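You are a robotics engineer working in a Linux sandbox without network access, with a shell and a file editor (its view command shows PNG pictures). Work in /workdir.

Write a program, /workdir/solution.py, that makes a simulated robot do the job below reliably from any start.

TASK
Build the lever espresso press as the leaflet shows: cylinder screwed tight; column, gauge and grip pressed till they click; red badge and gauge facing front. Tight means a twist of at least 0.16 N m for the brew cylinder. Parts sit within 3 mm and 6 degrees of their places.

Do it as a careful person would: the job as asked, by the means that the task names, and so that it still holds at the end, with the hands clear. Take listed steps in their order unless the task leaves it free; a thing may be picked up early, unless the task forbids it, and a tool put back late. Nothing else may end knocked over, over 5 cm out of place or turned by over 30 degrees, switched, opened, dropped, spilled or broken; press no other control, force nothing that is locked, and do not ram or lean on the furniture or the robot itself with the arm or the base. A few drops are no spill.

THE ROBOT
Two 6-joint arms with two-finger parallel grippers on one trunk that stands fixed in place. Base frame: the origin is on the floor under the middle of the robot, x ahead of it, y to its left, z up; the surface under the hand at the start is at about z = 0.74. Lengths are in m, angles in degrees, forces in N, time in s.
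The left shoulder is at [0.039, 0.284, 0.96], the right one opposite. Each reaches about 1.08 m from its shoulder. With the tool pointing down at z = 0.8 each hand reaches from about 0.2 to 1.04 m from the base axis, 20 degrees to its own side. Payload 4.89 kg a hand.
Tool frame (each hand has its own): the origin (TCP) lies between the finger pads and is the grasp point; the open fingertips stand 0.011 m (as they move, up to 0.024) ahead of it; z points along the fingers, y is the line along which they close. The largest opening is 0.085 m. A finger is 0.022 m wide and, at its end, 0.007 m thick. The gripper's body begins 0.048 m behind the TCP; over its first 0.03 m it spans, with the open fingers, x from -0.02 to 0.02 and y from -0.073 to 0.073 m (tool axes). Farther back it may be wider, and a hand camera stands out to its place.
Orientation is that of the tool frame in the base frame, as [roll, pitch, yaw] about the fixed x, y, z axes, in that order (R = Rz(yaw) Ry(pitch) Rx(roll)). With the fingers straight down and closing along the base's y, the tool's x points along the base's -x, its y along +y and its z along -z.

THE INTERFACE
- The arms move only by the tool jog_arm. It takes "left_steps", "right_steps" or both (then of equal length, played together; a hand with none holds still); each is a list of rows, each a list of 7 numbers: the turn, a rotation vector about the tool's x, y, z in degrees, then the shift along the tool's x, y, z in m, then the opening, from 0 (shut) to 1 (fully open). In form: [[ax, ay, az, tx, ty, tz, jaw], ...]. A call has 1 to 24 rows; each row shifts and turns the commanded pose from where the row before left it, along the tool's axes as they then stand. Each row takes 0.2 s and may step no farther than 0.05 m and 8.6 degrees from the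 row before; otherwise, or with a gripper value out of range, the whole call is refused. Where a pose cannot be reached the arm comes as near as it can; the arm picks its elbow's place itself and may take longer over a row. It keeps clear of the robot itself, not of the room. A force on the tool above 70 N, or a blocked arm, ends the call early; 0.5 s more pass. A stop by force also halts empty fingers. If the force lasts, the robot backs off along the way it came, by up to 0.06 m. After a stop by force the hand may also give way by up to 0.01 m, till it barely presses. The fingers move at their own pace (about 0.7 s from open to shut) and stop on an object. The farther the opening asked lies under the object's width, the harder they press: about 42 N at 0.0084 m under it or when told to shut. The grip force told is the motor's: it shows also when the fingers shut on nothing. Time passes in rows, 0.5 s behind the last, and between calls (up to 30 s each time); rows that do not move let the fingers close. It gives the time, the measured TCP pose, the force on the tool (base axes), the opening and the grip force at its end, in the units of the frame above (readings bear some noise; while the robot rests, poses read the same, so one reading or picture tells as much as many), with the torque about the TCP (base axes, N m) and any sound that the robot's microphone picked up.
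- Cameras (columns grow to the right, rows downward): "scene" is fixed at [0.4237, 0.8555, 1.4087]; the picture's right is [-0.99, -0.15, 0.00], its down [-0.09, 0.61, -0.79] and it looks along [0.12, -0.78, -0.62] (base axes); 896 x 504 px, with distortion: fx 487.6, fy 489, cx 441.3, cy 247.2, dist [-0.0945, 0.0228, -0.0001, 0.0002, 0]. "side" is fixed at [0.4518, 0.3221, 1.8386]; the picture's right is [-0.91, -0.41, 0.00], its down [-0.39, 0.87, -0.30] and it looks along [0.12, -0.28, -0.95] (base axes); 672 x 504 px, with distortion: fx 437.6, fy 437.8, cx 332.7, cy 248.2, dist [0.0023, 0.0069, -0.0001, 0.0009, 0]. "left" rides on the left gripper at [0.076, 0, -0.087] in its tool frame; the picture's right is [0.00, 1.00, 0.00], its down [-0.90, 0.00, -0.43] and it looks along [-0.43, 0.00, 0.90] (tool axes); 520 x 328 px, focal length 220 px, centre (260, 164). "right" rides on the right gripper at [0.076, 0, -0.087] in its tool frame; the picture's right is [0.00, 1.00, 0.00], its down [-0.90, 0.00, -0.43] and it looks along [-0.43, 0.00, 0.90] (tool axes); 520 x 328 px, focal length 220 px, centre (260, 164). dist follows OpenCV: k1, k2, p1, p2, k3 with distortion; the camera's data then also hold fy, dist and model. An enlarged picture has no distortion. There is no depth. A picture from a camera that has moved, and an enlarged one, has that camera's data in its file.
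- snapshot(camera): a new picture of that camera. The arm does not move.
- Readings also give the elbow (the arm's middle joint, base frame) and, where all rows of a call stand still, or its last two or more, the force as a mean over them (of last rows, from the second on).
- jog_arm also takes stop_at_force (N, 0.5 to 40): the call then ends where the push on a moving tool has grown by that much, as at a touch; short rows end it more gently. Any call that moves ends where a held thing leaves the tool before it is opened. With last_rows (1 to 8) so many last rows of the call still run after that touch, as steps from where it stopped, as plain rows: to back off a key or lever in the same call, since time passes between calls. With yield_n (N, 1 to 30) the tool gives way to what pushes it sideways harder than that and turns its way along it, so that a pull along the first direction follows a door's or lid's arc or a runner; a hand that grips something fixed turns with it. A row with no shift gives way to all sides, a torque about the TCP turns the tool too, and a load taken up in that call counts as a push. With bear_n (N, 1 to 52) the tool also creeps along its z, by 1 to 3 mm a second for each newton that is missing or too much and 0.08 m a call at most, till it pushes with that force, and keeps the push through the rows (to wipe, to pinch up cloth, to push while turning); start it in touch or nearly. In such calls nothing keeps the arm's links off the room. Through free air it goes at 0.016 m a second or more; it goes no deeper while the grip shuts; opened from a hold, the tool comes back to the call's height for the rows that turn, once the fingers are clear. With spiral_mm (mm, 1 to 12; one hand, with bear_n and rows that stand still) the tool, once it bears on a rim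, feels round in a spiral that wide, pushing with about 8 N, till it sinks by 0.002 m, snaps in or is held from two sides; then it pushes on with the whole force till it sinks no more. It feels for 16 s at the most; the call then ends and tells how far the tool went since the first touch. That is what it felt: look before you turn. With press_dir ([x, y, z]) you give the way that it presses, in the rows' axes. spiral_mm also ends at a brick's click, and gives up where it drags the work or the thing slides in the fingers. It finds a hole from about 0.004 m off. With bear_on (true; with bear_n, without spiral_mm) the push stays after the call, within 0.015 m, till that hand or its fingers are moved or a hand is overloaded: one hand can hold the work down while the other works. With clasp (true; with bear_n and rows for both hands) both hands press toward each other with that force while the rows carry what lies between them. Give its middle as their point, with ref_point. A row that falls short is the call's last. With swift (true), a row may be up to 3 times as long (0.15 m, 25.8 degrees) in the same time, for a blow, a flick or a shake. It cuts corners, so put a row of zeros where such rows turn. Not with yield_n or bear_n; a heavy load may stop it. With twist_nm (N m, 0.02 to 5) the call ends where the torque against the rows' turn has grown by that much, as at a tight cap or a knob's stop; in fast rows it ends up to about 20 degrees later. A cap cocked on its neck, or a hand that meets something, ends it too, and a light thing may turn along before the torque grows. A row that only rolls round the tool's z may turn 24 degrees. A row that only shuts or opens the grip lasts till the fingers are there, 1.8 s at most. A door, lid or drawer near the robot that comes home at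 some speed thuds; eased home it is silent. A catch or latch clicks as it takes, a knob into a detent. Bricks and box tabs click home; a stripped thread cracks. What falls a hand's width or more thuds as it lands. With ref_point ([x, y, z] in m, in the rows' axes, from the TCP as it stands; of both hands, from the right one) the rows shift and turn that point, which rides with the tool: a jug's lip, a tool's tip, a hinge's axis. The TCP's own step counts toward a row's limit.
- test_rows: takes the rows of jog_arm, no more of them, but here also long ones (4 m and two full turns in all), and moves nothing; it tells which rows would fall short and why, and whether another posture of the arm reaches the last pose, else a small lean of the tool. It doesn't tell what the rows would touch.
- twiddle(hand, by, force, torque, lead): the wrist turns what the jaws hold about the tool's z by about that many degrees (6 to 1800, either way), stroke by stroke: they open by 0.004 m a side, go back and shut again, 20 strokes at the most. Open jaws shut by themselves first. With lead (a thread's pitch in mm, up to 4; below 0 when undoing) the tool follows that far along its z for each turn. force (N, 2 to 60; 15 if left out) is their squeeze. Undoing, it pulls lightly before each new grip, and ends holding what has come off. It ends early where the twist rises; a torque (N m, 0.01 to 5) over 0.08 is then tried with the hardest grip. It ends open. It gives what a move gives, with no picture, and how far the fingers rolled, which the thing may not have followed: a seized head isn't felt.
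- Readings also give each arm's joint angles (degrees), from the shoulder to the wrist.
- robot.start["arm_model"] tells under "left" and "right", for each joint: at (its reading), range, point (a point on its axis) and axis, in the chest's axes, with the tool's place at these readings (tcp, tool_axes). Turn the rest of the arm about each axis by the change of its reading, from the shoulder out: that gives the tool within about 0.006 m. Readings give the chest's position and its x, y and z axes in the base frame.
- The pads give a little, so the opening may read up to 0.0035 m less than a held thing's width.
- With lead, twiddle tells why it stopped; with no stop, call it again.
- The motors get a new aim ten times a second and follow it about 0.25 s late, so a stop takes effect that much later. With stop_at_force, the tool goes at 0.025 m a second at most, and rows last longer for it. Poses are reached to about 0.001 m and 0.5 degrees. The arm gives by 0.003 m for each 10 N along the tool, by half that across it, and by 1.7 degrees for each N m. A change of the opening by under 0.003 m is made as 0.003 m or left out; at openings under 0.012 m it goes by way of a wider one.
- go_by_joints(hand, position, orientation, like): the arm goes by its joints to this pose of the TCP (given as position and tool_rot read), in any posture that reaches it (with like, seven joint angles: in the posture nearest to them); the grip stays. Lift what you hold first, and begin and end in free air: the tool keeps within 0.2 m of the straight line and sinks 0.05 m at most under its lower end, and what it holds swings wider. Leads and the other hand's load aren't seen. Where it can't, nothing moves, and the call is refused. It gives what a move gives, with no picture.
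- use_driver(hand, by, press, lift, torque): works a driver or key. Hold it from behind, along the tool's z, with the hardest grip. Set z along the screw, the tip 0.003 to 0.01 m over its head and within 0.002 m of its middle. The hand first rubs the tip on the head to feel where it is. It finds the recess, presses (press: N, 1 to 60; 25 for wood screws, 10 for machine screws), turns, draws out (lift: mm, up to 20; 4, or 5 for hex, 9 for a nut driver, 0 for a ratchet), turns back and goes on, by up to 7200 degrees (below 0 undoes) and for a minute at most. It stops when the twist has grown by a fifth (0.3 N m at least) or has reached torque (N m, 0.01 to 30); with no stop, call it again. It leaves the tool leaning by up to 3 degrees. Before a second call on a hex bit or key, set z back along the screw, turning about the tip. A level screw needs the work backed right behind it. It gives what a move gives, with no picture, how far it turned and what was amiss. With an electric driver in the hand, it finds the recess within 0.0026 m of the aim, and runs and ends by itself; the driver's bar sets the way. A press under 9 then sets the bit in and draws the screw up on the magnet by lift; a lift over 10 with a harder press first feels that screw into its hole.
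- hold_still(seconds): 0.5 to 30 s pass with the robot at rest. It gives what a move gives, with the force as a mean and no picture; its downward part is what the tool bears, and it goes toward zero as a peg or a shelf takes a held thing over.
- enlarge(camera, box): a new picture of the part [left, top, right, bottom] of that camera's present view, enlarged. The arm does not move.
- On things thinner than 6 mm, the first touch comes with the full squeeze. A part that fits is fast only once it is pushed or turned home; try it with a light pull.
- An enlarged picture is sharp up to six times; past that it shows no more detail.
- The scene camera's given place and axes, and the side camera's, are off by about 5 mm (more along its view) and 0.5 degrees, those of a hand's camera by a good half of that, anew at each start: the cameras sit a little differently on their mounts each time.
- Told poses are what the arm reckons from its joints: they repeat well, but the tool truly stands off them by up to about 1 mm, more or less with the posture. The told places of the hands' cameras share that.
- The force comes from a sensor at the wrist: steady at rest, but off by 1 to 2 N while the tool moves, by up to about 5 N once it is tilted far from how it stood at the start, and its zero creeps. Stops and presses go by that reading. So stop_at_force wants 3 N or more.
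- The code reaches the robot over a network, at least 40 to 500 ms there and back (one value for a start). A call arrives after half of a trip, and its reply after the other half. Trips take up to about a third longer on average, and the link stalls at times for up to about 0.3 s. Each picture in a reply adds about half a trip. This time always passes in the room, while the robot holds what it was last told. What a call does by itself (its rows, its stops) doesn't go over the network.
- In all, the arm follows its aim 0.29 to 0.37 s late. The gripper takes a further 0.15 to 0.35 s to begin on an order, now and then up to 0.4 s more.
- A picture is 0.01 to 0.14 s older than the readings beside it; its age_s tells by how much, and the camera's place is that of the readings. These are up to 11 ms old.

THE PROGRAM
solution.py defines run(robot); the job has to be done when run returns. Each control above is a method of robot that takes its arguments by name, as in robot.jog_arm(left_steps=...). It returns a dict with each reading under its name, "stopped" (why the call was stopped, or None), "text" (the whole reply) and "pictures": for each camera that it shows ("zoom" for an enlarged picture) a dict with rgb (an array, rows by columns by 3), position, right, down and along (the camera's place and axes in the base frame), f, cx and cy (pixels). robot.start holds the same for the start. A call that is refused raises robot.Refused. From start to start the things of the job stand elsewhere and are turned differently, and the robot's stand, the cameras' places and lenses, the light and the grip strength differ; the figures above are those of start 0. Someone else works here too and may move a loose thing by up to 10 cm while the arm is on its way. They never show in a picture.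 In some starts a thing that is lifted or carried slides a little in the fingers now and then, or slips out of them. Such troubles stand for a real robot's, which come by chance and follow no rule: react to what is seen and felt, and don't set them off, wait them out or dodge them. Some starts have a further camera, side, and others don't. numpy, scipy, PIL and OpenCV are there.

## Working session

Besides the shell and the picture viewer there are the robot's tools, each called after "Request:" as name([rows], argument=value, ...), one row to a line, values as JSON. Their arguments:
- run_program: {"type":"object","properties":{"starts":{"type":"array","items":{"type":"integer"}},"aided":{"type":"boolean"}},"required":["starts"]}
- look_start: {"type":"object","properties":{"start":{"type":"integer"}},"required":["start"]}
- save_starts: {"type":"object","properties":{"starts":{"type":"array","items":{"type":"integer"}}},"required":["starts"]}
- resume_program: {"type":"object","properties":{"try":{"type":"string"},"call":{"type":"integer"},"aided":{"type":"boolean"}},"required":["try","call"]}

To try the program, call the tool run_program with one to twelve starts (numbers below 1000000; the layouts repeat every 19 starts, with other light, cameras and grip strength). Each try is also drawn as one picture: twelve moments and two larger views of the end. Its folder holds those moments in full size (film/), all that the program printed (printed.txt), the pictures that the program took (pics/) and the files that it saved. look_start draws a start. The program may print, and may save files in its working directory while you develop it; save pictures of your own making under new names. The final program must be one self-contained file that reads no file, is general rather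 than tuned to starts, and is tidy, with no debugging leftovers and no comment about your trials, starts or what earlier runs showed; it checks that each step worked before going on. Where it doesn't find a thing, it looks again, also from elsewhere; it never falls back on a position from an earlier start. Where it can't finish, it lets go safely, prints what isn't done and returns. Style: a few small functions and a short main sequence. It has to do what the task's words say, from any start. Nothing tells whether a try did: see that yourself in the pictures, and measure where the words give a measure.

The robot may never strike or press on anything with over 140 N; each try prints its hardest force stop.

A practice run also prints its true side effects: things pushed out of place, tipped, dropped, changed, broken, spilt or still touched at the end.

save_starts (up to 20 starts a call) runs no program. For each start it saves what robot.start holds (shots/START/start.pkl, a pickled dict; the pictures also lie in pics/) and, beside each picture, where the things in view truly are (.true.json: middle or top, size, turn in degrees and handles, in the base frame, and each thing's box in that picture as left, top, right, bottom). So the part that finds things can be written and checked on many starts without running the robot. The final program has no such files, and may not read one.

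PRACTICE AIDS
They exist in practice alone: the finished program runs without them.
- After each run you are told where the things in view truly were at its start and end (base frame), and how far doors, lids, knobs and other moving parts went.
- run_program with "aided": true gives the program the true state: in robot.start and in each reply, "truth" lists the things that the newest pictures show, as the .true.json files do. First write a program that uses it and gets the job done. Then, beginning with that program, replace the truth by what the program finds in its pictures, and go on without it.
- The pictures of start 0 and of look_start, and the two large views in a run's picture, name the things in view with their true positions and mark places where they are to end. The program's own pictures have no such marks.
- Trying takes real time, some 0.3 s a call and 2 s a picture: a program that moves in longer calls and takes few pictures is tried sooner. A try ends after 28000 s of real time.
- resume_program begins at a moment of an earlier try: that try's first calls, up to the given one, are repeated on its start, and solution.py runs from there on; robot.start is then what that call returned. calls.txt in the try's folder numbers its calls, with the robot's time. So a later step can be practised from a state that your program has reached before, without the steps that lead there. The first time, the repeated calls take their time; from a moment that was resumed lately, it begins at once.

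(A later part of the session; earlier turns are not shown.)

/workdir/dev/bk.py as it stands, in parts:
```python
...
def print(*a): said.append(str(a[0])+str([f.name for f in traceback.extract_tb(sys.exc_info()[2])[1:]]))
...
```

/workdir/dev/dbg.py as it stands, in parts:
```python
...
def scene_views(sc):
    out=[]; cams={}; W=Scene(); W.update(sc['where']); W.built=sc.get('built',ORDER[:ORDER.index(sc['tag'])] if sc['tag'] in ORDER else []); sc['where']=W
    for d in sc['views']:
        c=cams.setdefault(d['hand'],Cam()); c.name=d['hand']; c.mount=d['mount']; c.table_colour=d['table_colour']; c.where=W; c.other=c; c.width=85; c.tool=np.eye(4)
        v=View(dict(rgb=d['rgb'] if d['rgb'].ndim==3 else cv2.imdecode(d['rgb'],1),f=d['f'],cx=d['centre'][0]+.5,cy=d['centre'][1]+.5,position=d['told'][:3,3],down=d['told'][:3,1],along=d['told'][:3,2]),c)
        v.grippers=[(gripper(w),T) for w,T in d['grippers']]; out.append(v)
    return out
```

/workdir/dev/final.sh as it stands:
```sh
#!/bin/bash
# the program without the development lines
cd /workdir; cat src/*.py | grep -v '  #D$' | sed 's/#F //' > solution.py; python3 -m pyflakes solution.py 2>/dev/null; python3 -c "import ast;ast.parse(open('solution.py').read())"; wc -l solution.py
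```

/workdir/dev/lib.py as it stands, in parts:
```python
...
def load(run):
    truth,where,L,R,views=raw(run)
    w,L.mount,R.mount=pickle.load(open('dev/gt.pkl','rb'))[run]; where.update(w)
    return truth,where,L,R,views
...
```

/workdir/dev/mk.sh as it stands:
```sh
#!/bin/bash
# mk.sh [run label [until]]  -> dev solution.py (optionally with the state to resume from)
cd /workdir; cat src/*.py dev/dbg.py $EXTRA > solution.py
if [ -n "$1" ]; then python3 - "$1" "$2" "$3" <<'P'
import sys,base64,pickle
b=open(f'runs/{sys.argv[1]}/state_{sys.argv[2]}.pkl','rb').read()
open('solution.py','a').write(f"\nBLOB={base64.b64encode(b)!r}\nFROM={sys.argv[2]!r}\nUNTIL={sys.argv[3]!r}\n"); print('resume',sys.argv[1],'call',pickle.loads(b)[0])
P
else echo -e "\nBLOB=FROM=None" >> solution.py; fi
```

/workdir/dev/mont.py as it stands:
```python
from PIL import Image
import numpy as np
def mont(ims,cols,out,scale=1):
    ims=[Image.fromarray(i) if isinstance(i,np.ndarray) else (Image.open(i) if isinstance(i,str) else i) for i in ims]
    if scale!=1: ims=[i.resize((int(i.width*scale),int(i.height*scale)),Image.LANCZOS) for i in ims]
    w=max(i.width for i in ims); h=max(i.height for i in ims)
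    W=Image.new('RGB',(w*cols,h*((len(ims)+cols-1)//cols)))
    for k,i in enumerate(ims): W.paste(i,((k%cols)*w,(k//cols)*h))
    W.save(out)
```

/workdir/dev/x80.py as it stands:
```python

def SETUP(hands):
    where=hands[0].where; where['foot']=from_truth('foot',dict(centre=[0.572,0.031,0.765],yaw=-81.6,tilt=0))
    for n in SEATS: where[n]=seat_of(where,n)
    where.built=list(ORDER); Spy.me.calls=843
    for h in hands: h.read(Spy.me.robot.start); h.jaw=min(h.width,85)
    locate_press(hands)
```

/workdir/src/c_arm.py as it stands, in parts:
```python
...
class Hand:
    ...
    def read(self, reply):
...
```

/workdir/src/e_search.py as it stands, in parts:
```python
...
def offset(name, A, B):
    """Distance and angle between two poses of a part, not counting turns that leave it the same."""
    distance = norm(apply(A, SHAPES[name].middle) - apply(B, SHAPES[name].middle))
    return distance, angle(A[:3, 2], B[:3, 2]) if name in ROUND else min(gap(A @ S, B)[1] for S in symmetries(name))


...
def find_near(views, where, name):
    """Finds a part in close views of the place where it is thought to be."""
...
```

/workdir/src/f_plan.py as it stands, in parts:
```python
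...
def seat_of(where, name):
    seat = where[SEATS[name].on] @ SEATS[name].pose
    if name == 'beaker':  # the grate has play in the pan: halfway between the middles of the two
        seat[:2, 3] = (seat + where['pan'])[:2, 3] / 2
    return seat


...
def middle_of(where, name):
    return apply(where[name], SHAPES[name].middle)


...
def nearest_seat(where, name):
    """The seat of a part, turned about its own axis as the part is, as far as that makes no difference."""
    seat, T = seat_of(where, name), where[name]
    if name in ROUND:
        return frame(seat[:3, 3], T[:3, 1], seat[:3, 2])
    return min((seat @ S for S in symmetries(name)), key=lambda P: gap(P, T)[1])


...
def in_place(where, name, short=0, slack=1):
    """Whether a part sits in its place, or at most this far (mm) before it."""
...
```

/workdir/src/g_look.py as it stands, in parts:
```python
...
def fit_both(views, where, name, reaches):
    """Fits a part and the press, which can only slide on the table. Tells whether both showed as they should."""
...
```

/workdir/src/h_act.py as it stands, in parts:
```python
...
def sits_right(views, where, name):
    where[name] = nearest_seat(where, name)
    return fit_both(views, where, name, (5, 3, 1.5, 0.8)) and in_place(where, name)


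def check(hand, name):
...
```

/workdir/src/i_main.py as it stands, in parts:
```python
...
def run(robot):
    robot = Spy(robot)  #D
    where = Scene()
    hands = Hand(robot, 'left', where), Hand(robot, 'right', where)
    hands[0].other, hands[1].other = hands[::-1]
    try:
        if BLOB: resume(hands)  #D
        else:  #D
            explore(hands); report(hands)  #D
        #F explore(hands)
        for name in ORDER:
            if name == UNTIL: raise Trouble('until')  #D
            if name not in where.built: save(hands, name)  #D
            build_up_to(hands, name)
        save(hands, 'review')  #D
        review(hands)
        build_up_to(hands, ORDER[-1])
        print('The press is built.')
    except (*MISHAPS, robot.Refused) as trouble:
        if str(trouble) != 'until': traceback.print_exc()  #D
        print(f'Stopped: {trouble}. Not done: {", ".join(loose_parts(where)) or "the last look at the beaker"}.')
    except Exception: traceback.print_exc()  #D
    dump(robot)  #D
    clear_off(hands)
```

```bash
cd /workdir && cat > dev/t.py <<'E'
exec(open('dev/lib.py').read())
for f in sorted(glob.glob('runs/0[345]*/scenes.pkl')):
  try: scs=pickle.load(open(f,'rb'))
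  except Exception as e: print(f,e); continue
  for sc in scs:
    if sc['names'][0]=='grate' and sc['msg'].startswith('check'):
        name='grate'; vs=scene_views(sc); W=sc['where']; t=sc['truth'].get(name)
        if not t: continue
        def show(q): d,a=offset(name,W[name],seat_of(W,name)); return f"{np.round(np.array(q,float),2)} err {(middle_of(W,name)-t['centre'])*1000} off {d*1000:.1f} {a:.1f} {in_place(W,name)}"
        a=show(0); b=show(find_near(vs,W,name))
        print(f[5:16],sc['call'],a,'|',b,flush=True)
E
python3 dev/t.py
```

```text
031_start33 186 0.0 err [-0.12  0.09  0.4 ] off 1.8 0.6 True | [0.65 0.54] err [-0.51 -0.26  0.88] off 2.4 0.8 True
031_start34 167 0.0 err [-0.1   0.21  0.35] off 1.0 0.7 True | [0.83 0.53] err [-0.3   0.04  0.36] off 0.8 0.7 True
031_start35 161 0.0 err [-0.58  0.67  0.31] off 1.7 1.0 True | [0.86 0.48] err [-0.66  0.44  0.58] off 1.8 1.1 True
032_start34 171 0.0 err [-0.08 -0.18  0.17] off 1.2 1.2 True | [0.82 0.54] err [-0.35 -0.44  0.48] off 1.0 1.1 True
032_start36 163 0.0 err [-0.    0.62  0.28] off 0.4 0.3 True | [0.83 0.64] err [-0.46  0.39  0.2 ] off 0.4 0.3 True
032_start38 168 0.0 err [-0.09 -0.86  0.34] off 1.2 1.5 True | [0.84 0.54] err [-0.27 -0.97  0.32] off 1.2 1.6 True
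033_start39 256 0.0 err [ 0.15 -0.6   0.18] off 0.7 0.5 True | [0.78 0.53] err [-0.01 -0.75  0.11] off 0.7 0.3 True
033_start40 188 0.0 err [0.5  0.17 0.28] off 0.8 0.8 True | [0.85 0.66] err [0.2  0.09 0.69] off 0.9 0.7 True
033_start44 150 0.0 err [-0.2   0.76  0.41] off 0.7 0.5 True | [0.84 0.54] err [-0.31  0.53  0.57] off 1.0 0.4 True
034_start45 161 0.0 err [ 0.35 -0.44  0.04] off 0.5 1.5 True | [0.7 0.6] err [ 0.21 -0.6  -0.55] off 0.3 1.3 True
034_start46 161 0.0 err [1.29 0.72 0.5 ] off 0.9 0.6 True | [0.58 0.5 ] err [0.84 0.36 0.7 ] off 0.7 0.6 True
034_start47 247 0.0 err [0.38 0.42 0.36] off 0.8 1.1 True | [0.81 0.54] err [0.45 0.24 0.68] off 0.8 1.0 True
037_start53 160 0.0 err [ 0.73 -0.18  0.65] off 0.2 0.2 True | [0.7  0.44] err [ 0.49 -0.63  0.79] off 0.7 0.5 True
039_start60 156 0.0 err [ 0.14 -0.02  0.26] off 1.1 2.3 True | [0.86 0.47] err [ 0.1  -0.2   0.29] off 0.9 2.4 True
040_start60 157 0.0 err [0.62 0.09 0.44] off 0.4 0.2 True | [0.87 0.45] err [ 0.4  -0.11  0.33] off 0.7 0.2 True
042_start61 281 0.0 err [0.66 0.   0.33] off 0.6 0.4 True | [0.75 0.69] err [ 0.13 -0.11  0.82] off 0.7 0.4 True
057_start80 866 0.0 err [-0.48  2.96 -1.83] off 2.6 2.7 True | [0.86 0.48] err [ 0.11  0.21 -0.23] off 5.8 6.2 False
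```

```bash
cd /workdir && python3 - <<'E'
p='src/h_act.py'; s=open(p).read()
s=s.replace("""    where[name] = nearest_seat(where, name)
    return fit_both(views, where, name, (5, 3""","""    where[name] = nearest_seat(where, name)
    if name == 'grate':  # its bars look alike, so a fit that begins at the seat could miss a shift
        find_near(views, where, name)
    return fit_both(views, where, name, (5, 3""")
open(p,'w').write(s)
p='src/i_main.py'; s=open(p).read()
s=s.replace("the last look at the beaker","the last check")
open(p,'w').write(s)
E
sed -i 's/show(find_near(vs,W,name))/show(sits_right(vs,W,name))/' dev/t.py && python3 dev/t.py; EXTRA=dev/x80.py bash dev/mk.sh 054_start80 foot
```

```text
031_start33 186 0.0 err [-0.12  0.09  0.4 ] off 1.8 0.6 True | 1.0 err [-0.13  0.08  0.34] off 1.8 0.6 True
031_start34 167 0.0 err [-0.1   0.21  0.35] off 1.0 0.7 True | 1.0 err [-0.17  0.22  0.35] off 1.0 0.7 True
031_start35 161 0.0 err [-0.58  0.67  0.31] off 1.7 1.0 True | 1.0 err [-0.56  0.71  0.33] off 1.7 1.0 True
032_start34 171 0.0 err [-0.08 -0.18  0.17] off 1.2 1.2 True | 1.0 err [-0.13 -0.12  0.17] off 1.2 1.2 True
032_start36 163 0.0 err [-0.    0.62  0.28] off 0.4 0.3 True | 1.0 err [0.01 0.63 0.28] off 0.4 0.3 True
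032_start38 168 0.0 err [-0.09 -0.86  0.34] off 1.2 1.5 True | 1.0 err [-0.12 -0.82  0.36] off 1.2 1.5 True
033_start39 256 0.0 err [ 0.15 -0.6   0.18] off 0.7 0.5 True | 1.0 err [ 0.14 -0.5   0.25] off 0.7 0.5 True
033_start40 188 0.0 err [0.5  0.17 0.28] off 0.8 0.8 True | 1.0 err [0.56 0.22 0.28] off 0.8 0.8 True
033_start44 150 0.0 err [-0.2   0.76  0.41] off 0.7 0.5 True | 1.0 err [-0.21  0.78  0.42] off 0.7 0.5 True
034_start45 161 0.0 err [ 0.35 -0.44  0.04] off 0.5 1.5 True | 1.0 err [ 0.4  -0.42  0.05] off 0.6 1.5 True
034_start46 161 0.0 err [1.29 0.72 0.5 ] off 0.9 0.6 True | 1.0 err [1.32 0.76 0.5 ] off 0.9 0.5 True
034_start47 247 0.0 err [0.38 0.42 0.36] off 0.8 1.1 True | 1.0 err [0.41 0.45 0.36] off 0.8 1.1 True
037_start53 160 0.0 err [ 0.73 -0.18  0.65] off 0.2 0.2 True | 1.0 err [ 0.85 -0.1   0.59] off 0.2 0.2 True
039_start60 156 0.0 err [ 0.14 -0.02  0.26] off 1.1 2.3 True | 1.0 err [ 0.14 -0.05  0.25] off 1.1 2.3 True
040_start60 157 0.0 err [0.62 0.09 0.44] off 0.4 0.2 True | 1.0 err [0.57 0.05 0.45] off 0.4 0.2 True
042_start61 281 0.0 err [0.66 0.   0.33] off 0.6 0.4 True | 1.0 err [0.67 0.05 0.45] off 0.6 0.4 True
057_start80 866 0.0 err [-0.48  2.96 -1.83] off 2.6 2.7 True | 0.0 err [-0.24 -0.75  0.09] off 6.5 6.4 False
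resume 054_start80 call 56
```

Request:
resume_program(try="049_start80", call=843, aided=true)

```text
start 80: the program ran to its end; ended at 2081 s after 190 calls; force stops 0; side effects: none; picture: runs/058_start80/film.png
truly, at the start (base frame, m): press foot middle [0.657, 0.007, 0.765], turned -114.0 degrees; drip pan middle [0.509, 0.359, 0.757], turned 49.0 degrees; drip grate middle [0.638, 0.294, 0.753], turned 141.0 degrees; enamel beaker middle [0.54, 0.201, 0.774], turned -141.0 degrees; brew arm middle [0.797, 0.221, 0.766], turned -39.0 degrees; press basket middle [0.514, -0.175, 0.764], turned 16.0 degrees; shower plate middle [0.552, -0.241, 0.753], turned -89.0 degrees; heat sleeve middle [0.643, -0.175, 0.764], turned 172.0 degrees; piston middle [0.64, -0.244, 0.782], turned -89.0 degrees; lever middle [0.71, -0.226, 0.759], turned 1.0 degrees; hinge pin middle [0.764, -0.299, 0.758], turned -179.0 degrees; column middle [0.738, 0.362, 0.766], turned 151.0 degrees; brew cylinder middle [0.597, -0.33, 0.777], turned 131.0 degrees; pressure gauge middle [0.805, -0.357, 0.756], turned 66.0 degrees; lever grip middle [0.761, -0.178, 0.762], turned 1.0 degrees; frame board middle [0.646, 0.314, 0.757], turned -82.0 degrees
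truly, at the end (base frame, m): press foot middle [0.572, 0.031, 0.765], turned -82.0 degrees; drip pan middle [0.555, 0.028, 0.766], turned 98.0 degrees; drip grate middle [0.554, 0.028, 0.773], turned 99.0 degrees; enamel beaker middle [0.555, 0.027, 0.803], turned -53.0 degrees; brew arm middle [0.588, 0.017, 0.869], turned -81.0 degrees; press basket middle [0.554, 0.028, 0.858], turned 57.0 degrees; heat sleeve middle [0.554, 0.028, 0.897], turned 163.0 degrees; piston middle [0.554, 0.028, 0.911], turned -54.0 degrees; lever middle [0.561, 0.029, 0.953], turned -82.0 degrees; hinge pin middle [0.63, 0.03, 0.955], turned 19.0 degrees; column middle [0.629, 0.039, 0.863], turned -81.0 degrees; brew cylinder middle [0.554, 0.028, 0.893], turned -1.0 degrees; pressure gauge middle [0.563, -0.027, 0.892], turned -81.0 degrees; lever grip middle [0.48, 0.017, 0.951], turned -81.0 degrees; frame board middle [0.646, 0.314, 0.757], turned -82.0 degrees; lever board middle [0.652, -0.243, 0.749], turned -89.0 degrees
2 -0.21 -0.18] [ 0.26  0.15 -0.02] vs truth [-0.2  0.3  0. ] tilt 6
[880] review: inspect 0.29 0.11 moved [-30.18   5.04 -27.99] [ 84.19 -42.78 -36.66] vs truth [ 31.4 -89.4   5.2] tilt 169
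[890] review: wide vs truth [  30.7 -120.    33.1] tilt 169
[890] review: spot [0.53 0.14 0.75]
[896] review: inspect 0.62 0.81 moved [ 0.42 14.59  5.25] [128.59 119.45  16.99] vs truth [0.5 0.1 0.4] tilt 169
[900] review: inspect 0.64 0.84 moved [-0.09  0.05  0.26] [-0.02 -0.01 72.  ] vs truth [0.6 0.1 0.1] tilt 169
[900] review: plan right(38,75) left(75,0)
[909] review: pre-grasp 0.63 moved [0.68 0.8  0.75] [-0.45  0.51 -0.02] vs truth [ 1.7  0.4 -0.5] tilt 169
[912] review: width 50.8 of 52 force [ 1.4 -0.8  0.6]
[923] review: pre-grasp 0.76 moved [ 0.59  0.21 -0.61] [-0.31 -0.52 -0.  ] vs truth [ 0.2  0.4 -0.2] tilt 75
[930] review: width 50.0 of 51.5 force [1.3 2.6 3. ]
[950] review: inspect 0.89 0.53 moved [0.4  0.51 0.44] [ 0.2   0.03 -0.07] vs truth [ 0.4 -0.   0.5] tilt 6
[950] review: plan right(60,60)
[960] review: pre-grasp 0.66 moved [-0.13  0.05  0.14] [ 0.29  0.11 -0.02] vs truth [0.4 0.1 0.6] tilt 6
[967] review: width 56.0 of 56 force [-1.1 -1.5 -0.8]
[972] review: line up [0.79 0.71] moved [-0.79  0.91 -0.42] [-0.17  0.55  0.6 ] vs truth [ 0.8  0.4 -0.2] tilt 0
[979] review: line up [0.73 0.72] moved [0.14 0.2  0.19] [ 0.28  0.01 -0.  ] vs truth [ 0.9  0.2 -0.4] tilt 1
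[985] review: advance left 5.1 [ 0.4 -2.  -0.3]
[986] review: push left 5.0 [-0.1 -2.2  4.5]
[987] review: felt the right tool went since the first touch: [-0.0004, -0.0023, -0.0048] | stopped in row 4 (right hand): it sank and bears again, or is held from two sides
[987] review: spiral left 0.4 [-0.4 -2.  -0.5]
[987] review: advance left 0.4 [-0.4 -2.  -0.5]
[992] review: check [0.75 0.68] moved [-0.1   0.8   0.27] [ 0.06 -0.01  0.1 ] vs truth [ 1.1 -0.1  0.6] tilt 0
[999] review: inspect 0.80 0.54 moved [ 0.59  0.82 -0.43] [  0.23  -0.48 -18.59] vs truth [ 0.3  0.7 -0.1] tilt 0
[999] review: plan left(60,60)
[1004] review: pre-grasp 0.63 moved [ 0.25 -0.29  0.4 ] [-0.01  0.15  0.  ] vs truth [0.6 0.5 0.3] tilt 0
[1009] review: width 51.1 of 51.5 force [-0.2  1.5  2.6]
[1018] review: line up [0.65 0.84] moved [ 0.1   0.71 -0.98] [-0.88 -0.68  0.03] vs truth [ 0.   0.6 -0.2] tilt 0
[1025] review: advance left -0.9 [0.6 1.6 7.4]
[1030] review: check [0.6  0.76] moved [ 0.24 -0.85 -0.12] [ 0.29  0.83 -1.08] vs truth [0.8 0.5 0.1] tilt 0
The press is built.
[1030] == end clock 2069 cpu 70
```

```bash
cd /workdir && bash dev/final.sh && python3 dev/lint.py; cp solution.py bak/final_059.py; cp -r src bak/src_059; grep -n "#D\|#F\|LOG\|Spy\|truth" solution.py
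```

```text
1924 solution.py
long function fit 35
long function stand 30
long function meeting 27
long function plan 32
long function line_up 26
```

Request:
run_program(starts=[81,82,83,84])

```text
start 81: the program ran to its end; ended at 1799 s after 771 calls; force stops 0; side effects: none; picture: runs/059_start81/film.png
truly, at the start (base frame, m): press foot middle [0.67, 0.026, 0.765], turned 91.0 degrees; drip pan middle [0.543, 0.429, 0.757], turned -67.0 degrees; drip grate middle [0.543, 0.294, 0.753], turned -134.0 degrees; enamel beaker middle [0.587, 0.119, 0.765], turned -171.0 degrees; brew arm middle [0.747, 0.187, 0.766], turned 179.0 degrees; press basket middle [0.539, -0.119, 0.764], turned 1.0 degrees; shower plate middle [0.521, -0.301, 0.753], turned 16.0 degrees; heat sleeve middle [0.654, -0.144, 0.764], turned -91.0 degrees; piston middle [0.539, -0.194, 0.782], turned 154.0 degrees; lever middle [0.72, -0.218, 0.759], turned -1.0 degrees; hinge pin middle [0.771, -0.293, 0.758], turned 179.0 degrees; column middle [0.762, 0.456, 0.765], turned -134.0 degrees; brew cylinder middle [0.623, -0.341, 0.777], turned 163.0 degrees; pressure gauge middle [0.681, -0.325, 0.758], turned -1.0 degrees; lever grip middle [0.774, -0.172, 0.762], turned -1.0 degrees; lever board middle [0.662, -0.232, 0.749], turned -91.0 degrees
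truly, at the end (base frame, m): press foot middle [0.569, -0.005, 0.765], turned -90.0 degrees; drip pan middle [0.551, -0.006, 0.766], turned -90.0 degrees; drip grate middle [0.55, -0.007, 0.773], turned -90.0 degrees; enamel beaker middle [0.55, -0.006, 0.803], turned -46.0 degrees; brew arm middle [0.582, -0.021, 0.869], turned -90.0 degrees; press basket middle [0.551, -0.005, 0.858], turned -4.0 degrees; shower plate middle [0.552, -0.005, 0.874], turned 47.0 degrees; heat sleeve middle [0.551, -0.005, 0.897], turned -76.0 degrees; piston middle [0.55, -0.005, 0.911], turned 177.0 degrees; lever middle [0.557, -0.005, 0.953], turned -90.0 degrees; hinge pin middle [0.626, -0.015, 0.955], turned 168.0 degrees; column middle [0.626, -0.005, 0.863], turned -90.0 degrees; brew cylinder middle [0.551, -0.005, 0.893], turned 26.0 degrees; pressure gauge middle [0.551, -0.061, 0.892], turned -90.0 degrees; lever grip middle [0.476, -0.005, 0.951], turned -90.0 degrees
The press is built.

start 82: the program ran to its end; ended at 1674 s after 863 calls; force stops 0; side effects: none; picture: runs/059_start82/film.png
truly, at the start (base frame, m): press foot middle [0.761, -0.073, 0.765], turned 1.0 degrees; drip pan middle [0.712, 0.314, 0.757], turned 42.0 degrees; drip grate middle [0.606, 0.14, 0.753], turned 98.0 degrees; enamel beaker middle [0.55, 0.072, 0.769], turned -166.0 degrees; brew arm middle [0.723, 0.137, 0.766], turned -3.0 degrees; press basket middle [0.631, -0.224, 0.764], turned -144.0 degrees; shower plate middle [0.597, -0.35, 0.753], turned -167.0 degrees; heat sleeve middle [0.713, -0.265, 0.764], turned -96.0 degrees; piston middle [0.676, -0.349, 0.782], turned -120.0 degrees; lever middle [0.773, -0.344, 0.759], turned -6.0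 degrees; hinge pin middle [0.818, -0.423, 0.758], turned 174.0 degrees; column middle [0.821, 0.282, 0.766], turned -158.0 degrees; brew cylinder middle [0.596, -0.464, 0.777], turned -81.0 degrees; pressure gauge middle [0.688, -0.413, 0.758], turned -93.0 degrees; lever grip middle [0.831, -0.302, 0.762], turned -6.0 degrees; lever board middle [0.714, -0.353, 0.749], turned -96.0 degrees
truly, at the end (base frame, m): press foot middle [0.623, -0.085, 0.765], turned -90.0 degrees; drip pan middle [0.606, -0.086, 0.766], turned 90.0 degrees; drip grate middle [0.606, -0.085, 0.773], turned 90.0 degrees; enamel beaker middle [0.606, -0.086, 0.803], turned -157.0 degrees; brew arm middle [0.636, -0.101, 0.869], turned -90.0 degrees; press basket middle [0.605, -0.085, 0.858], turned -109.0 degrees; shower plate middle [0.605, -0.085, 0.873], turned -149.0 degrees; heat sleeve middle [0.605, -0.085, 0.897], turned -87.0 degrees; piston middle [0.604, -0.085, 0.911], turned -106.0 degrees; lever middle [0.612, -0.085, 0.953], turned -90.0 degrees; hinge pin middle [0.681, -0.095, 0.955], turned 170.0 degrees; column middle [0.681, -0.085, 0.863], turned -90.0 degrees; brew cylinder middle [0.605, -0.085, 0.893], turned 146.0 degrees; pressure gauge middle [0.605, -0.141, 0.892], turned -90.0 degrees; lever grip middle [0.531, -0.085, 0.951], turned -90.0 degrees
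Trouble: the foot slipped out of the fingers.
Trouble: the arm did not go in.
The press is built.

start 83: the program ran to its end; ended at 1231 s after 466 calls; force stops 0; side effects: press column is still touched; picture: runs/059_start83/film.png
truly, at the start (base frame, m): press foot middle [0.488, -0.006, 0.765], turned -6.0 degrees; drip pan middle [0.369, 0.352, 0.757], turned -176.0 degrees; drip grate middle [0.403, 0.261, 0.753], turned -86.0 degrees; enamel beaker middle [0.409, 0.173, 0.774], turned -86.0 degrees; brew arm middle [0.656, 0.16, 0.764], turned 44.0 degrees; press basket middle [0.425, -0.198, 0.764], turned 144.0 degrees; shower plate middle [0.506, -0.285, 0.753], turned 98.0 degrees; heat sleeve middle [0.532, -0.169, 0.764], turned 25.0 degrees; piston middle [0.588, -0.499, 0.754], turned 3.0 degrees; lever middle [0.585, -0.277, 0.759], turned -5.0 degrees; hinge pin middle [0.631, -0.355, 0.758], turned 175.0 degrees; column middle [0.585, 0.415, 0.761], turned 41.0 degrees; brew cylinder middle [0.426, -0.314, 0.777], turned 165.0 degrees; pressure gauge middle [0.532, -0.358, 0.758], turned 176.0 degrees; lever grip middle [0.642, -0.234, 0.762], turned -5.0 degrees; lever board middle [0.526, -0.287, 0.749], turned -95.0 degrees
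truly, at the end (base frame, m): press foot middle [0.542, -0.009, 0.765], turned -90.0 degrees; drip pan middle [0.525, -0.009, 0.766], turned 90.0 degrees; drip grate middle [0.524, -0.009, 0.773], turned -90.0 degrees; enamel beaker middle [0.525, -0.009, 0.803], turned -92.0 degrees; brew arm middle [0.656, 0.16, 0.764], turned 44.0 degrees; press basket middle [0.425, -0.198, 0.764], turned 144.0 degrees; shower plate middle [0.506, -0.285, 0.753], turned 98.0 degrees; heat sleeve middle [0.532, -0.169, 0.764], turned 25.0 degrees; piston middle [0.588, -0.499, 0.754], turned 3.0 degrees; lever middle [0.585, -0.277, 0.759], turned -5.0 degrees; hinge pin middle [0.631, -0.355, 0.758], turned 175.0 degrees; column middle [0.784, 0.324, 1.159], turned 179.0 degrees; brew cylinder middle [0.426, -0.314, 0.777], turned 165.0 degrees; pressure gauge middle [0.532, -0.358, 0.758], turned 176.0 degrees; lever grip middle [0.642, -0.234, 0.762], turned -5.0 degrees; lever board middle [0.526, -0.287, 0.749], turned -95.0 degrees
truly, parts that move: tasting box lid flap turns from 90 (shut) to 0 (open) degrees: 0 at the start, 0 to 0 on the way, 0 at the end
Trouble: the column did not go in.
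Trouble: no free way for the left hand.
Trouble: no free way for the left hand.
Trouble: no free way for the left hand.
Trouble: no free way for the left hand.
Trouble: no free way for the left hand.
Trouble: no free way for the left hand.
Trouble: no free way for the left hand.
Trouble: no free way for the left hand.
Trouble: no free way for the left hand.
Stopped: gave up after 10 tries. Not done: column, arm, basket, plate, cylinder, sleeve, piston, gauge, lever, pin, grip.

start 84: the program ran to its end; ended at 1976 s after 826 calls; force stops 0; side effects: none; picture: runs/059_start84/film.png
truly, at the start (base frame, m): press foot middle [0.603, -0.061, 0.765], turned 57.0 degrees; drip pan middle [0.472, 0.349, 0.754], turned -5.0 degrees; drip grate middle [0.574, 0.346, 0.75], turned -90.0 degrees; enamel beaker middle [0.508, 0.099, 0.774], turned -64.0 degrees; brew arm middle [0.699, 0.143, 0.766], turned -87.0 degrees; press basket middle [0.572, -0.447, 0.764], turned 3.0 degrees; shower plate middle [0.532, -0.332, 0.753], turned 32.0 degrees; heat sleeve middle [0.601, -0.222, 0.764], turned 68.0 degrees; piston middle [0.606, -0.361, 0.782], turned 33.0 degrees; lever middle [0.668, -0.326, 0.759], turned 1.0 degrees; hinge pin middle [0.723, -0.399, 0.758], turned -179.0 degrees; column middle [0.583, 0.182, 0.766], turned -173.0 degrees; brew cylinder middle [0.468, -0.455, 0.774], turned -40.0 degrees; pressure gauge middle [0.737, -0.485, 0.753], turned -177.0 degrees; lever grip middle [0.72, -0.277, 0.762], turned 1.0 degrees; frame board middle [0.632, 0.227, 0.757], turned -87.0 degrees
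truly, at the end (base frame, m): press foot middle [0.547, -0.056, 0.765], turned -90.0 degrees; drip pan middle [0.53, -0.056, 0.766], turned -90.0 degrees; drip grate middle [0.53, -0.057, 0.773], turned -90.0 degrees; enamel beaker middle [0.529, -0.057, 0.803], turned -69.0 degrees; brew arm middle [0.561, -0.073, 0.869], turned -90.0 degrees; press basket middle [0.53, -0.057, 0.859], turned 45.0 degrees; shower plate middle [0.519, -0.038, 0.879], turned 60.0 degrees; heat sleeve middle [0.601, -0.222, 0.764], turned 68.0 degrees; piston middle [0.606, -0.361, 0.782], turned 33.0 degrees; lever middle [0.668, -0.326, 0.759], turned 1.0 degrees; hinge pin middle [0.723, -0.399, 0.758], turned -179.0 degrees; column middle [0.605, -0.057, 0.863], turned -90.0 degrees; brew cylinder middle [0.468, -0.455, 0.774], turned -40.0 degrees; pressure gauge middle [0.737, -0.485, 0.753], turned -177.0 degrees; lever grip middle [0.72, -0.277, 0.762], turned 1.0 degrees; lever board middle [0.611, -0.343, 0.749], turned -89.0 degrees
truly, parts that move: tasting box lid flap turns from 90 (shut) to 0 (open) degrees: 0 at the start, 0 to 0 on the way, 0 at the end
Trouble: the arm slipped out of the fingers.
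Trouble: the plate slipped out of the fingers.
Trouble: the plate was not found.
Trouble: no way to handle the plate.
Trouble: the plate was not found.
Trouble: the plate was not found.
Stopped: gave up after 5 tries. Not done: plate, cylinder, sleeve, piston, gauge, lever, pin, grip.
```

```bash
cd /workdir; cat src/c_arm.py; sed -n '225,330p' runs/059_start83/calls.txt | cut -c1-170
```

```text
# ---------------------------------------------------------------- the arms

DOWN = np.diag([-1.0, 1.0, -1.0, 1.0])
CAMERA = frame((0.076, 0, -0.087), (-0.9033, 0, -0.429), (-0.429, 0, 0.9033))
JOINT_RANGE = np.array([(-90, 105), (12, 156), (-60, 265), (22, 158), (-171, 171)])
LINK_RADII = (0.065, 0.065, 0.055, 0.055, 0.05)
CARRY = 0.025  # m a row, with a load
TRUNK = Shape(box('black', 110, 520, 0, 830, (50, 0, 0)), spacing=0.1)


def solve_arm(side, tool):
    """Wrist angles (heading, pitch, roll, spin), the corners of the arm, and whether the pose is in reach."""
    base, z = np.array([0.06, 0.42 * side, 0.96]), tool[:3, 2]
    wrist = tool[:3, 3] - 0.242 * z
    d = wrist - base
    heading = np.arctan2(d[1], d[0]) + side * np.arcsin(min(0.134 / np.hypot(d[0], d[1]), 1))
    ahead = np.array([np.cos(heading), np.sin(heading), 0])
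    left = np.array([-ahead[1], ahead[0], 0])
    link = unit(np.cross(z, left))
    r, h = (d - 0.1 * link) @ ahead, (d - 0.1 * link) @ Z
    bend = np.arccos(np.clip((r * r + h * h - 0.425 ** 2 - 0.392 ** 2) / (2 * 0.425 * 0.392), -1, 1))
    lift = np.arctan2(r, h) - np.arctan2(0.392 * np.sin(bend), 0.425 + 0.392 * np.cos(bend))
    pitch, roll = np.arctan2(-link[2], link @ ahead), np.arcsin(np.clip(z @ left, -1, 1))
    spin = np.arctan2(np.cross(link, tool[:3, 0]) @ z, -link @ tool[:3, 0])
    q = np.degrees([lift, bend, lift + bend - pitch, np.pi / 2 - roll, spin])
    elbow = base + 0.425 * (np.sin(lift) * ahead + np.cos(lift) * Z)
    inward, knee = -side * left, wrist - 0.1 * link
    corners = [base + 0.138 * inward, elbow + 0.138 * inward, elbow + 0.007 * inward,
               knee - 0.127 * inward, knee, wrist]
    ok = r > 0.1 and ((q > JOINT_RANGE[:, 0]) & (q < JOINT_RANGE[:, 1])).all()
    return np.array([heading, pitch, roll, spin]), np.array(corners), ok


def line(side, A, B, step=0.04, degrees=7.0):
    """Poses from A to B: straight for the tool's origin, even for the wrist's joints."""
    a, b = solve_arm(side, A)[0], solve_arm(side, B)[0]
    heading, pitch, roll, spin = np.degrees(np.abs(b - a))
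    n = int(max(1, np.ceil(gap(A, B)[0] / step), np.ceil((heading + spin + np.hypot(pitch, roll)) / degrees)))
    wrists = [a + (b - a) * t for t in np.arange(1, n + 1) / n]
    return [pose((A + (B - A) * k / n)[:3, 3], Rotation.from_euler('ZYX', w[:3]).as_matrix())
            @ turn(Z, np.degrees(w[3])) @ DOWN for k, w in enumerate(wrists, 1)]


def arm_blocks(side, tool, jaw):
    corners, hand = solve_arm(side, tool)[1], gripper(round(jaw))
    frames = [frame((a + b) / 2, (1, 2, 9), b - a) for a, b in zip(corners, corners[1:])]
    sizes = [(r, r, norm(b - a) / 2 + r, r) for a, b, r in zip(corners, corners[1:], LINK_RADII)]
    return np.concatenate([frames, tool @ hand.frames]), np.concatenate([sizes, hand.sizes])


def blocks_of(where):
    """The blocks of the things at these poses; the table brings the room's walls and the robot's trunk."""
    things = [((SHAPES | BULK)[name], T) for name, T in where.items()] + [(TRUNK, np.eye(4))]
    return np.concatenate([T @ s.frames for s, T in things]), np.concatenate([s.sizes for s, _ in things])


def join(*blocks):
    return tuple(map(np.concatenate, zip(*blocks)))


def least_distance(points, blocks):
    rough = distances(points[::12], *blocks).min(1)
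    near = rough < rough.min() + 0.025
    return distances(points, blocks[0][near], blocks[1][near]).min()


def clearance(side, tool, jaw, blocks, load=()):
    """Room (m) between the blocks and an arm with its load (points in the tool's frame); -1 out of reach."""
    _, corners, ok = solve_arm(side, tool)
    if not ok:
        return -1.0
    links = np.vstack([np.linspace(a, b, 6) for a, b in zip(corners[1:], corners[2:])])
    room = (distances(links, *blocks) - np.repeat(LINK_RADII[1:], 6)).min() - 0.015
    points = np.vstack([gripper(round(jaw)).hull, *load])
    return room if room < 0 else min(room, least_distance(apply(tool, points), blocks))


class Scene(dict):
    """The poses of all things by name."""

    def __init__(self):
        super().__init__()
        self.built, self.fast = [], False  # the parts that are built in; whether the next has clicked or come tight
        self.tried = Counter()  # how often each hold has been used


class Hand:
    """One arm with its gripper and camera. Both hands share one scene, `where`."""

    def __init__(self, robot, name, where):
        self.robot, self.name, self.where, self.side = robot, name, where, 1 if name == 'left' else -1
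        self.homes = [pose((0.38, y, z)) @ DOWN
                      for y, z in ((0.42 if name == 'left' else -0.35, 1.08), (0.3 * self.side, 1.27))]
        self.other, self.jaw = None, 85
        self.mount, self.table_colour = np.eye(4), None  # how its camera truly sits, and how that shows the table
        self.held, self.grasp, self.girth = None, None, None  # a part, its pose in the tool's frame, its width (mm)
        self.setbacks = 0  # with this grasp
        self.read(robot.start)

    def read(self, reply):
        rot = Rotation.from_euler('xyz', reply[self.name + '_tool_rot'], degrees=True).as_matrix()
        self.tool, self.width = pose(reply[self.name + '_position'], rot), reply[self.name + '_grip_width'] / MM
        self.force = np.array(reply[self.name + '_force'])
        self.moment = np.array(reply[self.name + '_moment'])  #D
        self.where.fast |= any(sound in reply.get('text', '').partition('heard:')[2] for sound in ('snap', 'click'))
        if name := self.held:
            self.where[name] = self.tool @ self.grasp
            if self.width < self.girth - 4:
                LOG(f'LOST at {self.where[name][:3, 3]} width {self.width:.1f}', text=reply)  #D
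                self.held, self.where[name] = None, landing(self.where, name)
                raise Trouble(f'the {name} slipped out of the fingers')

    def rows(self, path, still=0):
        steps = [inv(a) @ b for a, b in zip([self.tool, *path], path)] + [np.eye(4)] * still
        return [[*Rotation.from_matrix(s[:3, :3]).as_rotvec(degrees=True).tolist(), *s[:3, 3].tolist(), self.jaw / 85]
                for s in steps]

    def jog(self, path, still=0, **how):
        """Runs through these poses, then stands for `still` rows. Returns the last reply."""
        rows = self.rows(path, still)
        for k in range(0, len(rows), 24):
            try:
                reply = self.robot.jog_arm(**{self.name + '_steps': rows[k:k + 24]}, **how)
            except self.robot.Refused as refusal:
                raise Trouble(f'a move was refused ({refusal})') from None
            self.read(reply)
            if any(word in (reply['stopped'] or '') for word in ('limit', 'blocked')):
                LOG(f'STOPPED {self.tool[:3, 3]} {self.force} width {self.width:.1f}', text=reply)  #D
                raise Trouble(f'the {self.name} hand ran into something')
            if reply['stopped']:
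                break
        return reply

    def slide(self, goal, step=0.04, **how):
        return self.jog(line(self.side, self.tool, goal, step), **how)

    def set_jaw(self, width):
        self.jaw = float(np.clip(width, 0, 85))
        self.jog([], still=1)

    def obstacles(self, but=None):
        things = {name: T for name, T in self.where.items() if name not in (self.held, but)}
        return join(blocks_of(things), arm_blocks(self.other.side, self.other.tool, self.other.width))

    def room_test(self, *ends):
        """A test of whether a pose leaves a margin round the arm and its load; less is asked near a move's ends."""
        blocks, load = self.obstacles(), [apply(self.grasp, SHAPES[self.held].hull)] if self.held else []
        rooms = [(T, max(clearance(self.side, T, self.width, blocks, load), -0.02)) for T in ends]
        return lambda T, margin: (clearance(self.side, T, self.width, blocks, load)
                                  > min(margin, *(room - 0.002 + 0.3 * gap(T, end)[0] for end, room in rooms)))

    def free(self, way, roomy, margin):
        step = margin + 0.005
        return all(roomy(T, margin) for leg in zip(way, way[1:]) for T in line(self.side, *leg, step, 360 * step))

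    def way_out(self, T, roomy):
        """This pose and, if the load is under something there, a level step back from it."""
        covered = self.held and not roomy(shift(z=25) @ T, 0)
        ways = ([T, pose(T[:3, 2] * (-back, -back, 0)) @ T] for back in (0.12, 0.09, 0.06))
        return next((way for way in ways if covered and self.free(way, roomy, 0.002)), [T])

    def route(self, goal):
        """Corners of a free way to the goal: straight or as low as may be over things, else after steps aside."""
        roomy, random = self.room_test(self.tool, goal), np.random.default_rng(0)
        ways = [self.way_out(self.tool, roomy)], [self.way_out(goal, roomy)]
        for trial in range(80):
            margin, (*out, A), (*back, B) = 0.02 if trial < 12 else 0.007, ways[0][-1], ways[1][-1]
            for height in min(A[2, 3], B[2, 3]) + np.array([0, 0.04, 0.08, 0.13, 0.2, 0.27, 0.34]):
                way = [A, *(pose(Z * max(height - T[2, 3], 0)) @ T for T in (A, B)), B]
                if self.free(way, roomy, margin):
                    return out + way + back[::-1]
            known = ways[trial % 2]
            for _ in range(10):
                way = known[random.integers(len(known))]
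                place = way[-1][:3, 3] + random.normal((0, 0, 0.08), 0.08)
                upright = pose(place) @ turn(Z, random.normal(0, 60)) @ DOWN
                steps = [way[-1] @ shift(z=-60)] if trial < 2 else line(self.side, way[-1], upright)
                if self.free([way[-1], step := steps[random.integers(len(steps))]], roomy, margin):
                    known.append([*way, step])
                    break
        return None

    def go(self, goal, still=0):
        way = self.route(goal)
        if not way:
            raise Trouble(f'no free way for the {self.name} hand')
        corners = [A for A, B in zip(way, way[1:]) if not np.allclose(A, B) and not np.allclose(A, self.tool)]
        for corner in corners + [goal]:
            if self.slide(corner, CARRY if self.held else 0.04, still=still * (corner is goal))['stopped']:
                raise Trouble(f'the {self.name} hand was stopped on its way')

    def park(self, *tools):
        """Goes to rest: higher up where the other hand would be near, as it stands or at these poses."""
        home = max(self.homes, key=lambda home: min(0.06, *(
            clearance(-self.side, T, 85, arm_blocks(self.side, home, 85)) for T in (self.other.tool, *tools))))
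        if gap(self.tool, home)[0] > 0.01:
            self.go(home)

    def settle(self, goal, within=0.3 * MM):
        """Takes out what a move to the goal has left over."""
        for _ in range(4):
            if gap(self.tool, goal)[0] > within or gap(self.tool, goal)[1] > 0.3:
                self.slide(goal, still=2)


def relief(tris, centre, cell, half):
    """A height map of these triangles, `half` cells to each side of centre."""
    heights = np.full((2 * half + 1, 2 * half + 1), -9.0)
    for tri in tris[np.argsort(tris[..., 2].max(1))]:
        cv2.fillConvexPoly(heights, np.rint((tri - centre)[:, 1::-1] / cell).astype(int) + half, tri[:, 2].max())
    return heights


def cheapest_track(costs, leftover):
    """The cells from the middle of a grid to where the costs on the way, and what is left over there, are least."""
    steps, middle = np.array([*product((-1, 0, 1), repeat=2)]), len(costs) // 2
    total, costs = np.full(costs.shape, np.inf), np.pad(costs[1:-1, 1:-1], 1, constant_values=1)
    total[middle, middle] = 0
    for _ in costs:
        ways = np.array([np.roll(total, step, (0, 1)) + costs * (norm(step) or 1) for step in steps])
        total = np.minimum(total, ways.min(0))
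    track, came = [np.array(np.unravel_index((total + leftover).argmin(), total.shape))], steps[ways.argmin(0)]
    while (track[-1] != middle).any():
        track.append(track[-1] - came[tuple(track[-1])])
    return np.array(track[::-1])


def low_way(hand, goal, cell=5 * MM, half=110):
    """Poses that lift the load and carry it towards the goal: low, round other things and off the table's edge."""
    where, start, centre = hand.where, hand.tool, hand.tool[:3, 3]
    things = {name: apply(T, (SHAPES | BULK)[name].tris) for name, T in where.items()}
    own = np.vstack([things.pop(hand.held), apply(start, gripper(round(hand.width)).tris)])
    under, ground = relief(-own, -centre, cell, 40), relief(np.vstack(list(things.values())), centre, cell, half)
    humps = grey_dilation(cv2.dilate(ground, np.ones((5, 5))), footprint=under > -9, structure=under).clip(0, 1)
    places = centre + np.moveaxis(np.mgrid[-half:half + 1, -half:half + 1, :1], 0, -1)[:, :, 0] * cell
    brink = (where['table'][0, 3] - 0.25 - places[..., 0]).clip(0)
    left = norm((places - goal[:3, 3])[..., :2], axis=2) * (0.04 + 1.5 * max(goal[2, 3] - centre[2], 0))
    costs = (0.015 + humps + cv2.GaussianBlur(humps, (0, 0), 3) + 2 * brink) * cell
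    track = cheapest_track(costs, left + 0.3 * cv2.dilate(humps, np.ones((13, 13))) + 0.5 * brink)
    rises, way = np.maximum(humps[tuple(track.T)] + 0.015, 0.03), [start]
    for k in range(0, len(track) + 3, 4):
        T = pose(np.append((track[min(k, len(track) - 1)] - half) * cell, rises[max(k - 4, 0):k + 5].max())) @ start
        way += line(hand.side, way[-1], T, 0.03 if k else 0.0101)
    roomy = hand.room_test(start)
    return [start, *takewhile(lambda T: roomy(T, 4 * MM if norm((T - start)[:2, 3]) > cell else -2 * MM), way[1:])]
225 535.6 s jog_arm
226 537.0 s jog_arm
227 538.4 s jog_arm
228 541.0 s jog_arm
229 542.4 s jog_arm
230 543.8 s jog_arm
231 543.9 s enlarge
232 545.5 s jog_arm
233 545.6 s enlarge
234 553.0 s jog_arm
235 556.0 s jog_arm
236 556.1 s enlarge
237 559.8 s jog_arm
238 559.9 s enlarge
239 563.7 s jog_arm
240 567.9 s jog_arm
241 568.0 s enlarge
242 569.1 s jog_arm
243 571.4 s jog_arm
244 573.7 s jog_arm
245 576.5 s jog_arm
246 577.8 s jog_arm
247 579.8 s jog_arm
248 581.4 s jog_arm
249 587.0 s jog_arm
250 588.0 s jog_arm
251 588.2 s enlarge
252 588.4 s enlarge
253 590.2 s jog_arm
254 591.6 s jog_arm
255 593.0 s jog_arm
256 594.4 s jog_arm
257 595.8 s jog_arm
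258 598.0 s jog_arm
259 599.4 s jog_arm
260 600.8 s jog_arm
261 600.9 s enlarge
262 602.5 s jog_arm
263 602.6 s enlarge
264 608.4 s jog_arm
265 613.2 s jog_arm
266 614.8 s jog_arm
267 614.9 s enlarge
268 618.2 s jog_arm
269 618.3 s enlarge
270 627.6 s jog_arm
271 633.3 s jog_arm
272 638.1 s jog_arm
273 638.2 s enlarge
274 639.3 s jog_arm
275 641.6 s jog_arm
276 643.0 s jog_arm
277 644.4 s jog_arm
278 650.4 s jog_arm
279 653.0 s jog_arm
280 654.8 s jog_arm
281 656.8 s jog_arm
282 662.4 s jog_arm
283 663.6 s jog_arm
284 665.2 s jog_arm
285 669.5 s jog_arm
286 669.6 s enlarge
287 669.8 s enlarge
288 672.3 s jog_arm
289 673.7 s jog_arm
290 675.1 s jog_arm
291 676.5 s jog_arm
292 677.9 s jog_arm
293 678.0 s enlarge
294 678.2 s enlarge
295 680.0 s jog_arm
296 681.4 s jog_arm
297 682.8 s jog_arm
298 684.2 s jog_arm
299 685.6 s jog_arm
300 687.0 s jog_arm
301 688.6 s jog_arm
302 705.6 s jog_arm
303 706.8 s jog_arm
304 708.4 s jog_arm
305 725.4 s jog_arm
306 726.8 s jog_arm
307 728.4 s jog_arm
308 730.9 s jog_arm
309 731.1 s enlarge
310 736.5 s jog_arm
311 736.7 s enlarge
312 742.0 s jog_arm
313 742.1 s enlarge
314 748.0 s jog_arm
315 749.2 s jog_arm
316 749.3 s enlarge
317 749.5 s enlarge
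318 761.7 s jog_arm
319 762.9 s jog_arm
320 768.5 s jog_arm
321 770.5 s jog_arm
322 772.9 s jog_arm
323 774.8 s jog_arm
324 776.2 s jog_arm
325 777.6 s jog_arm
326 779.6 s jog_arm
327 781.8 s jog_arm
328 782.0 s enlarge
329 785.6 s jog_arm
330 785.7 s enlarge
```

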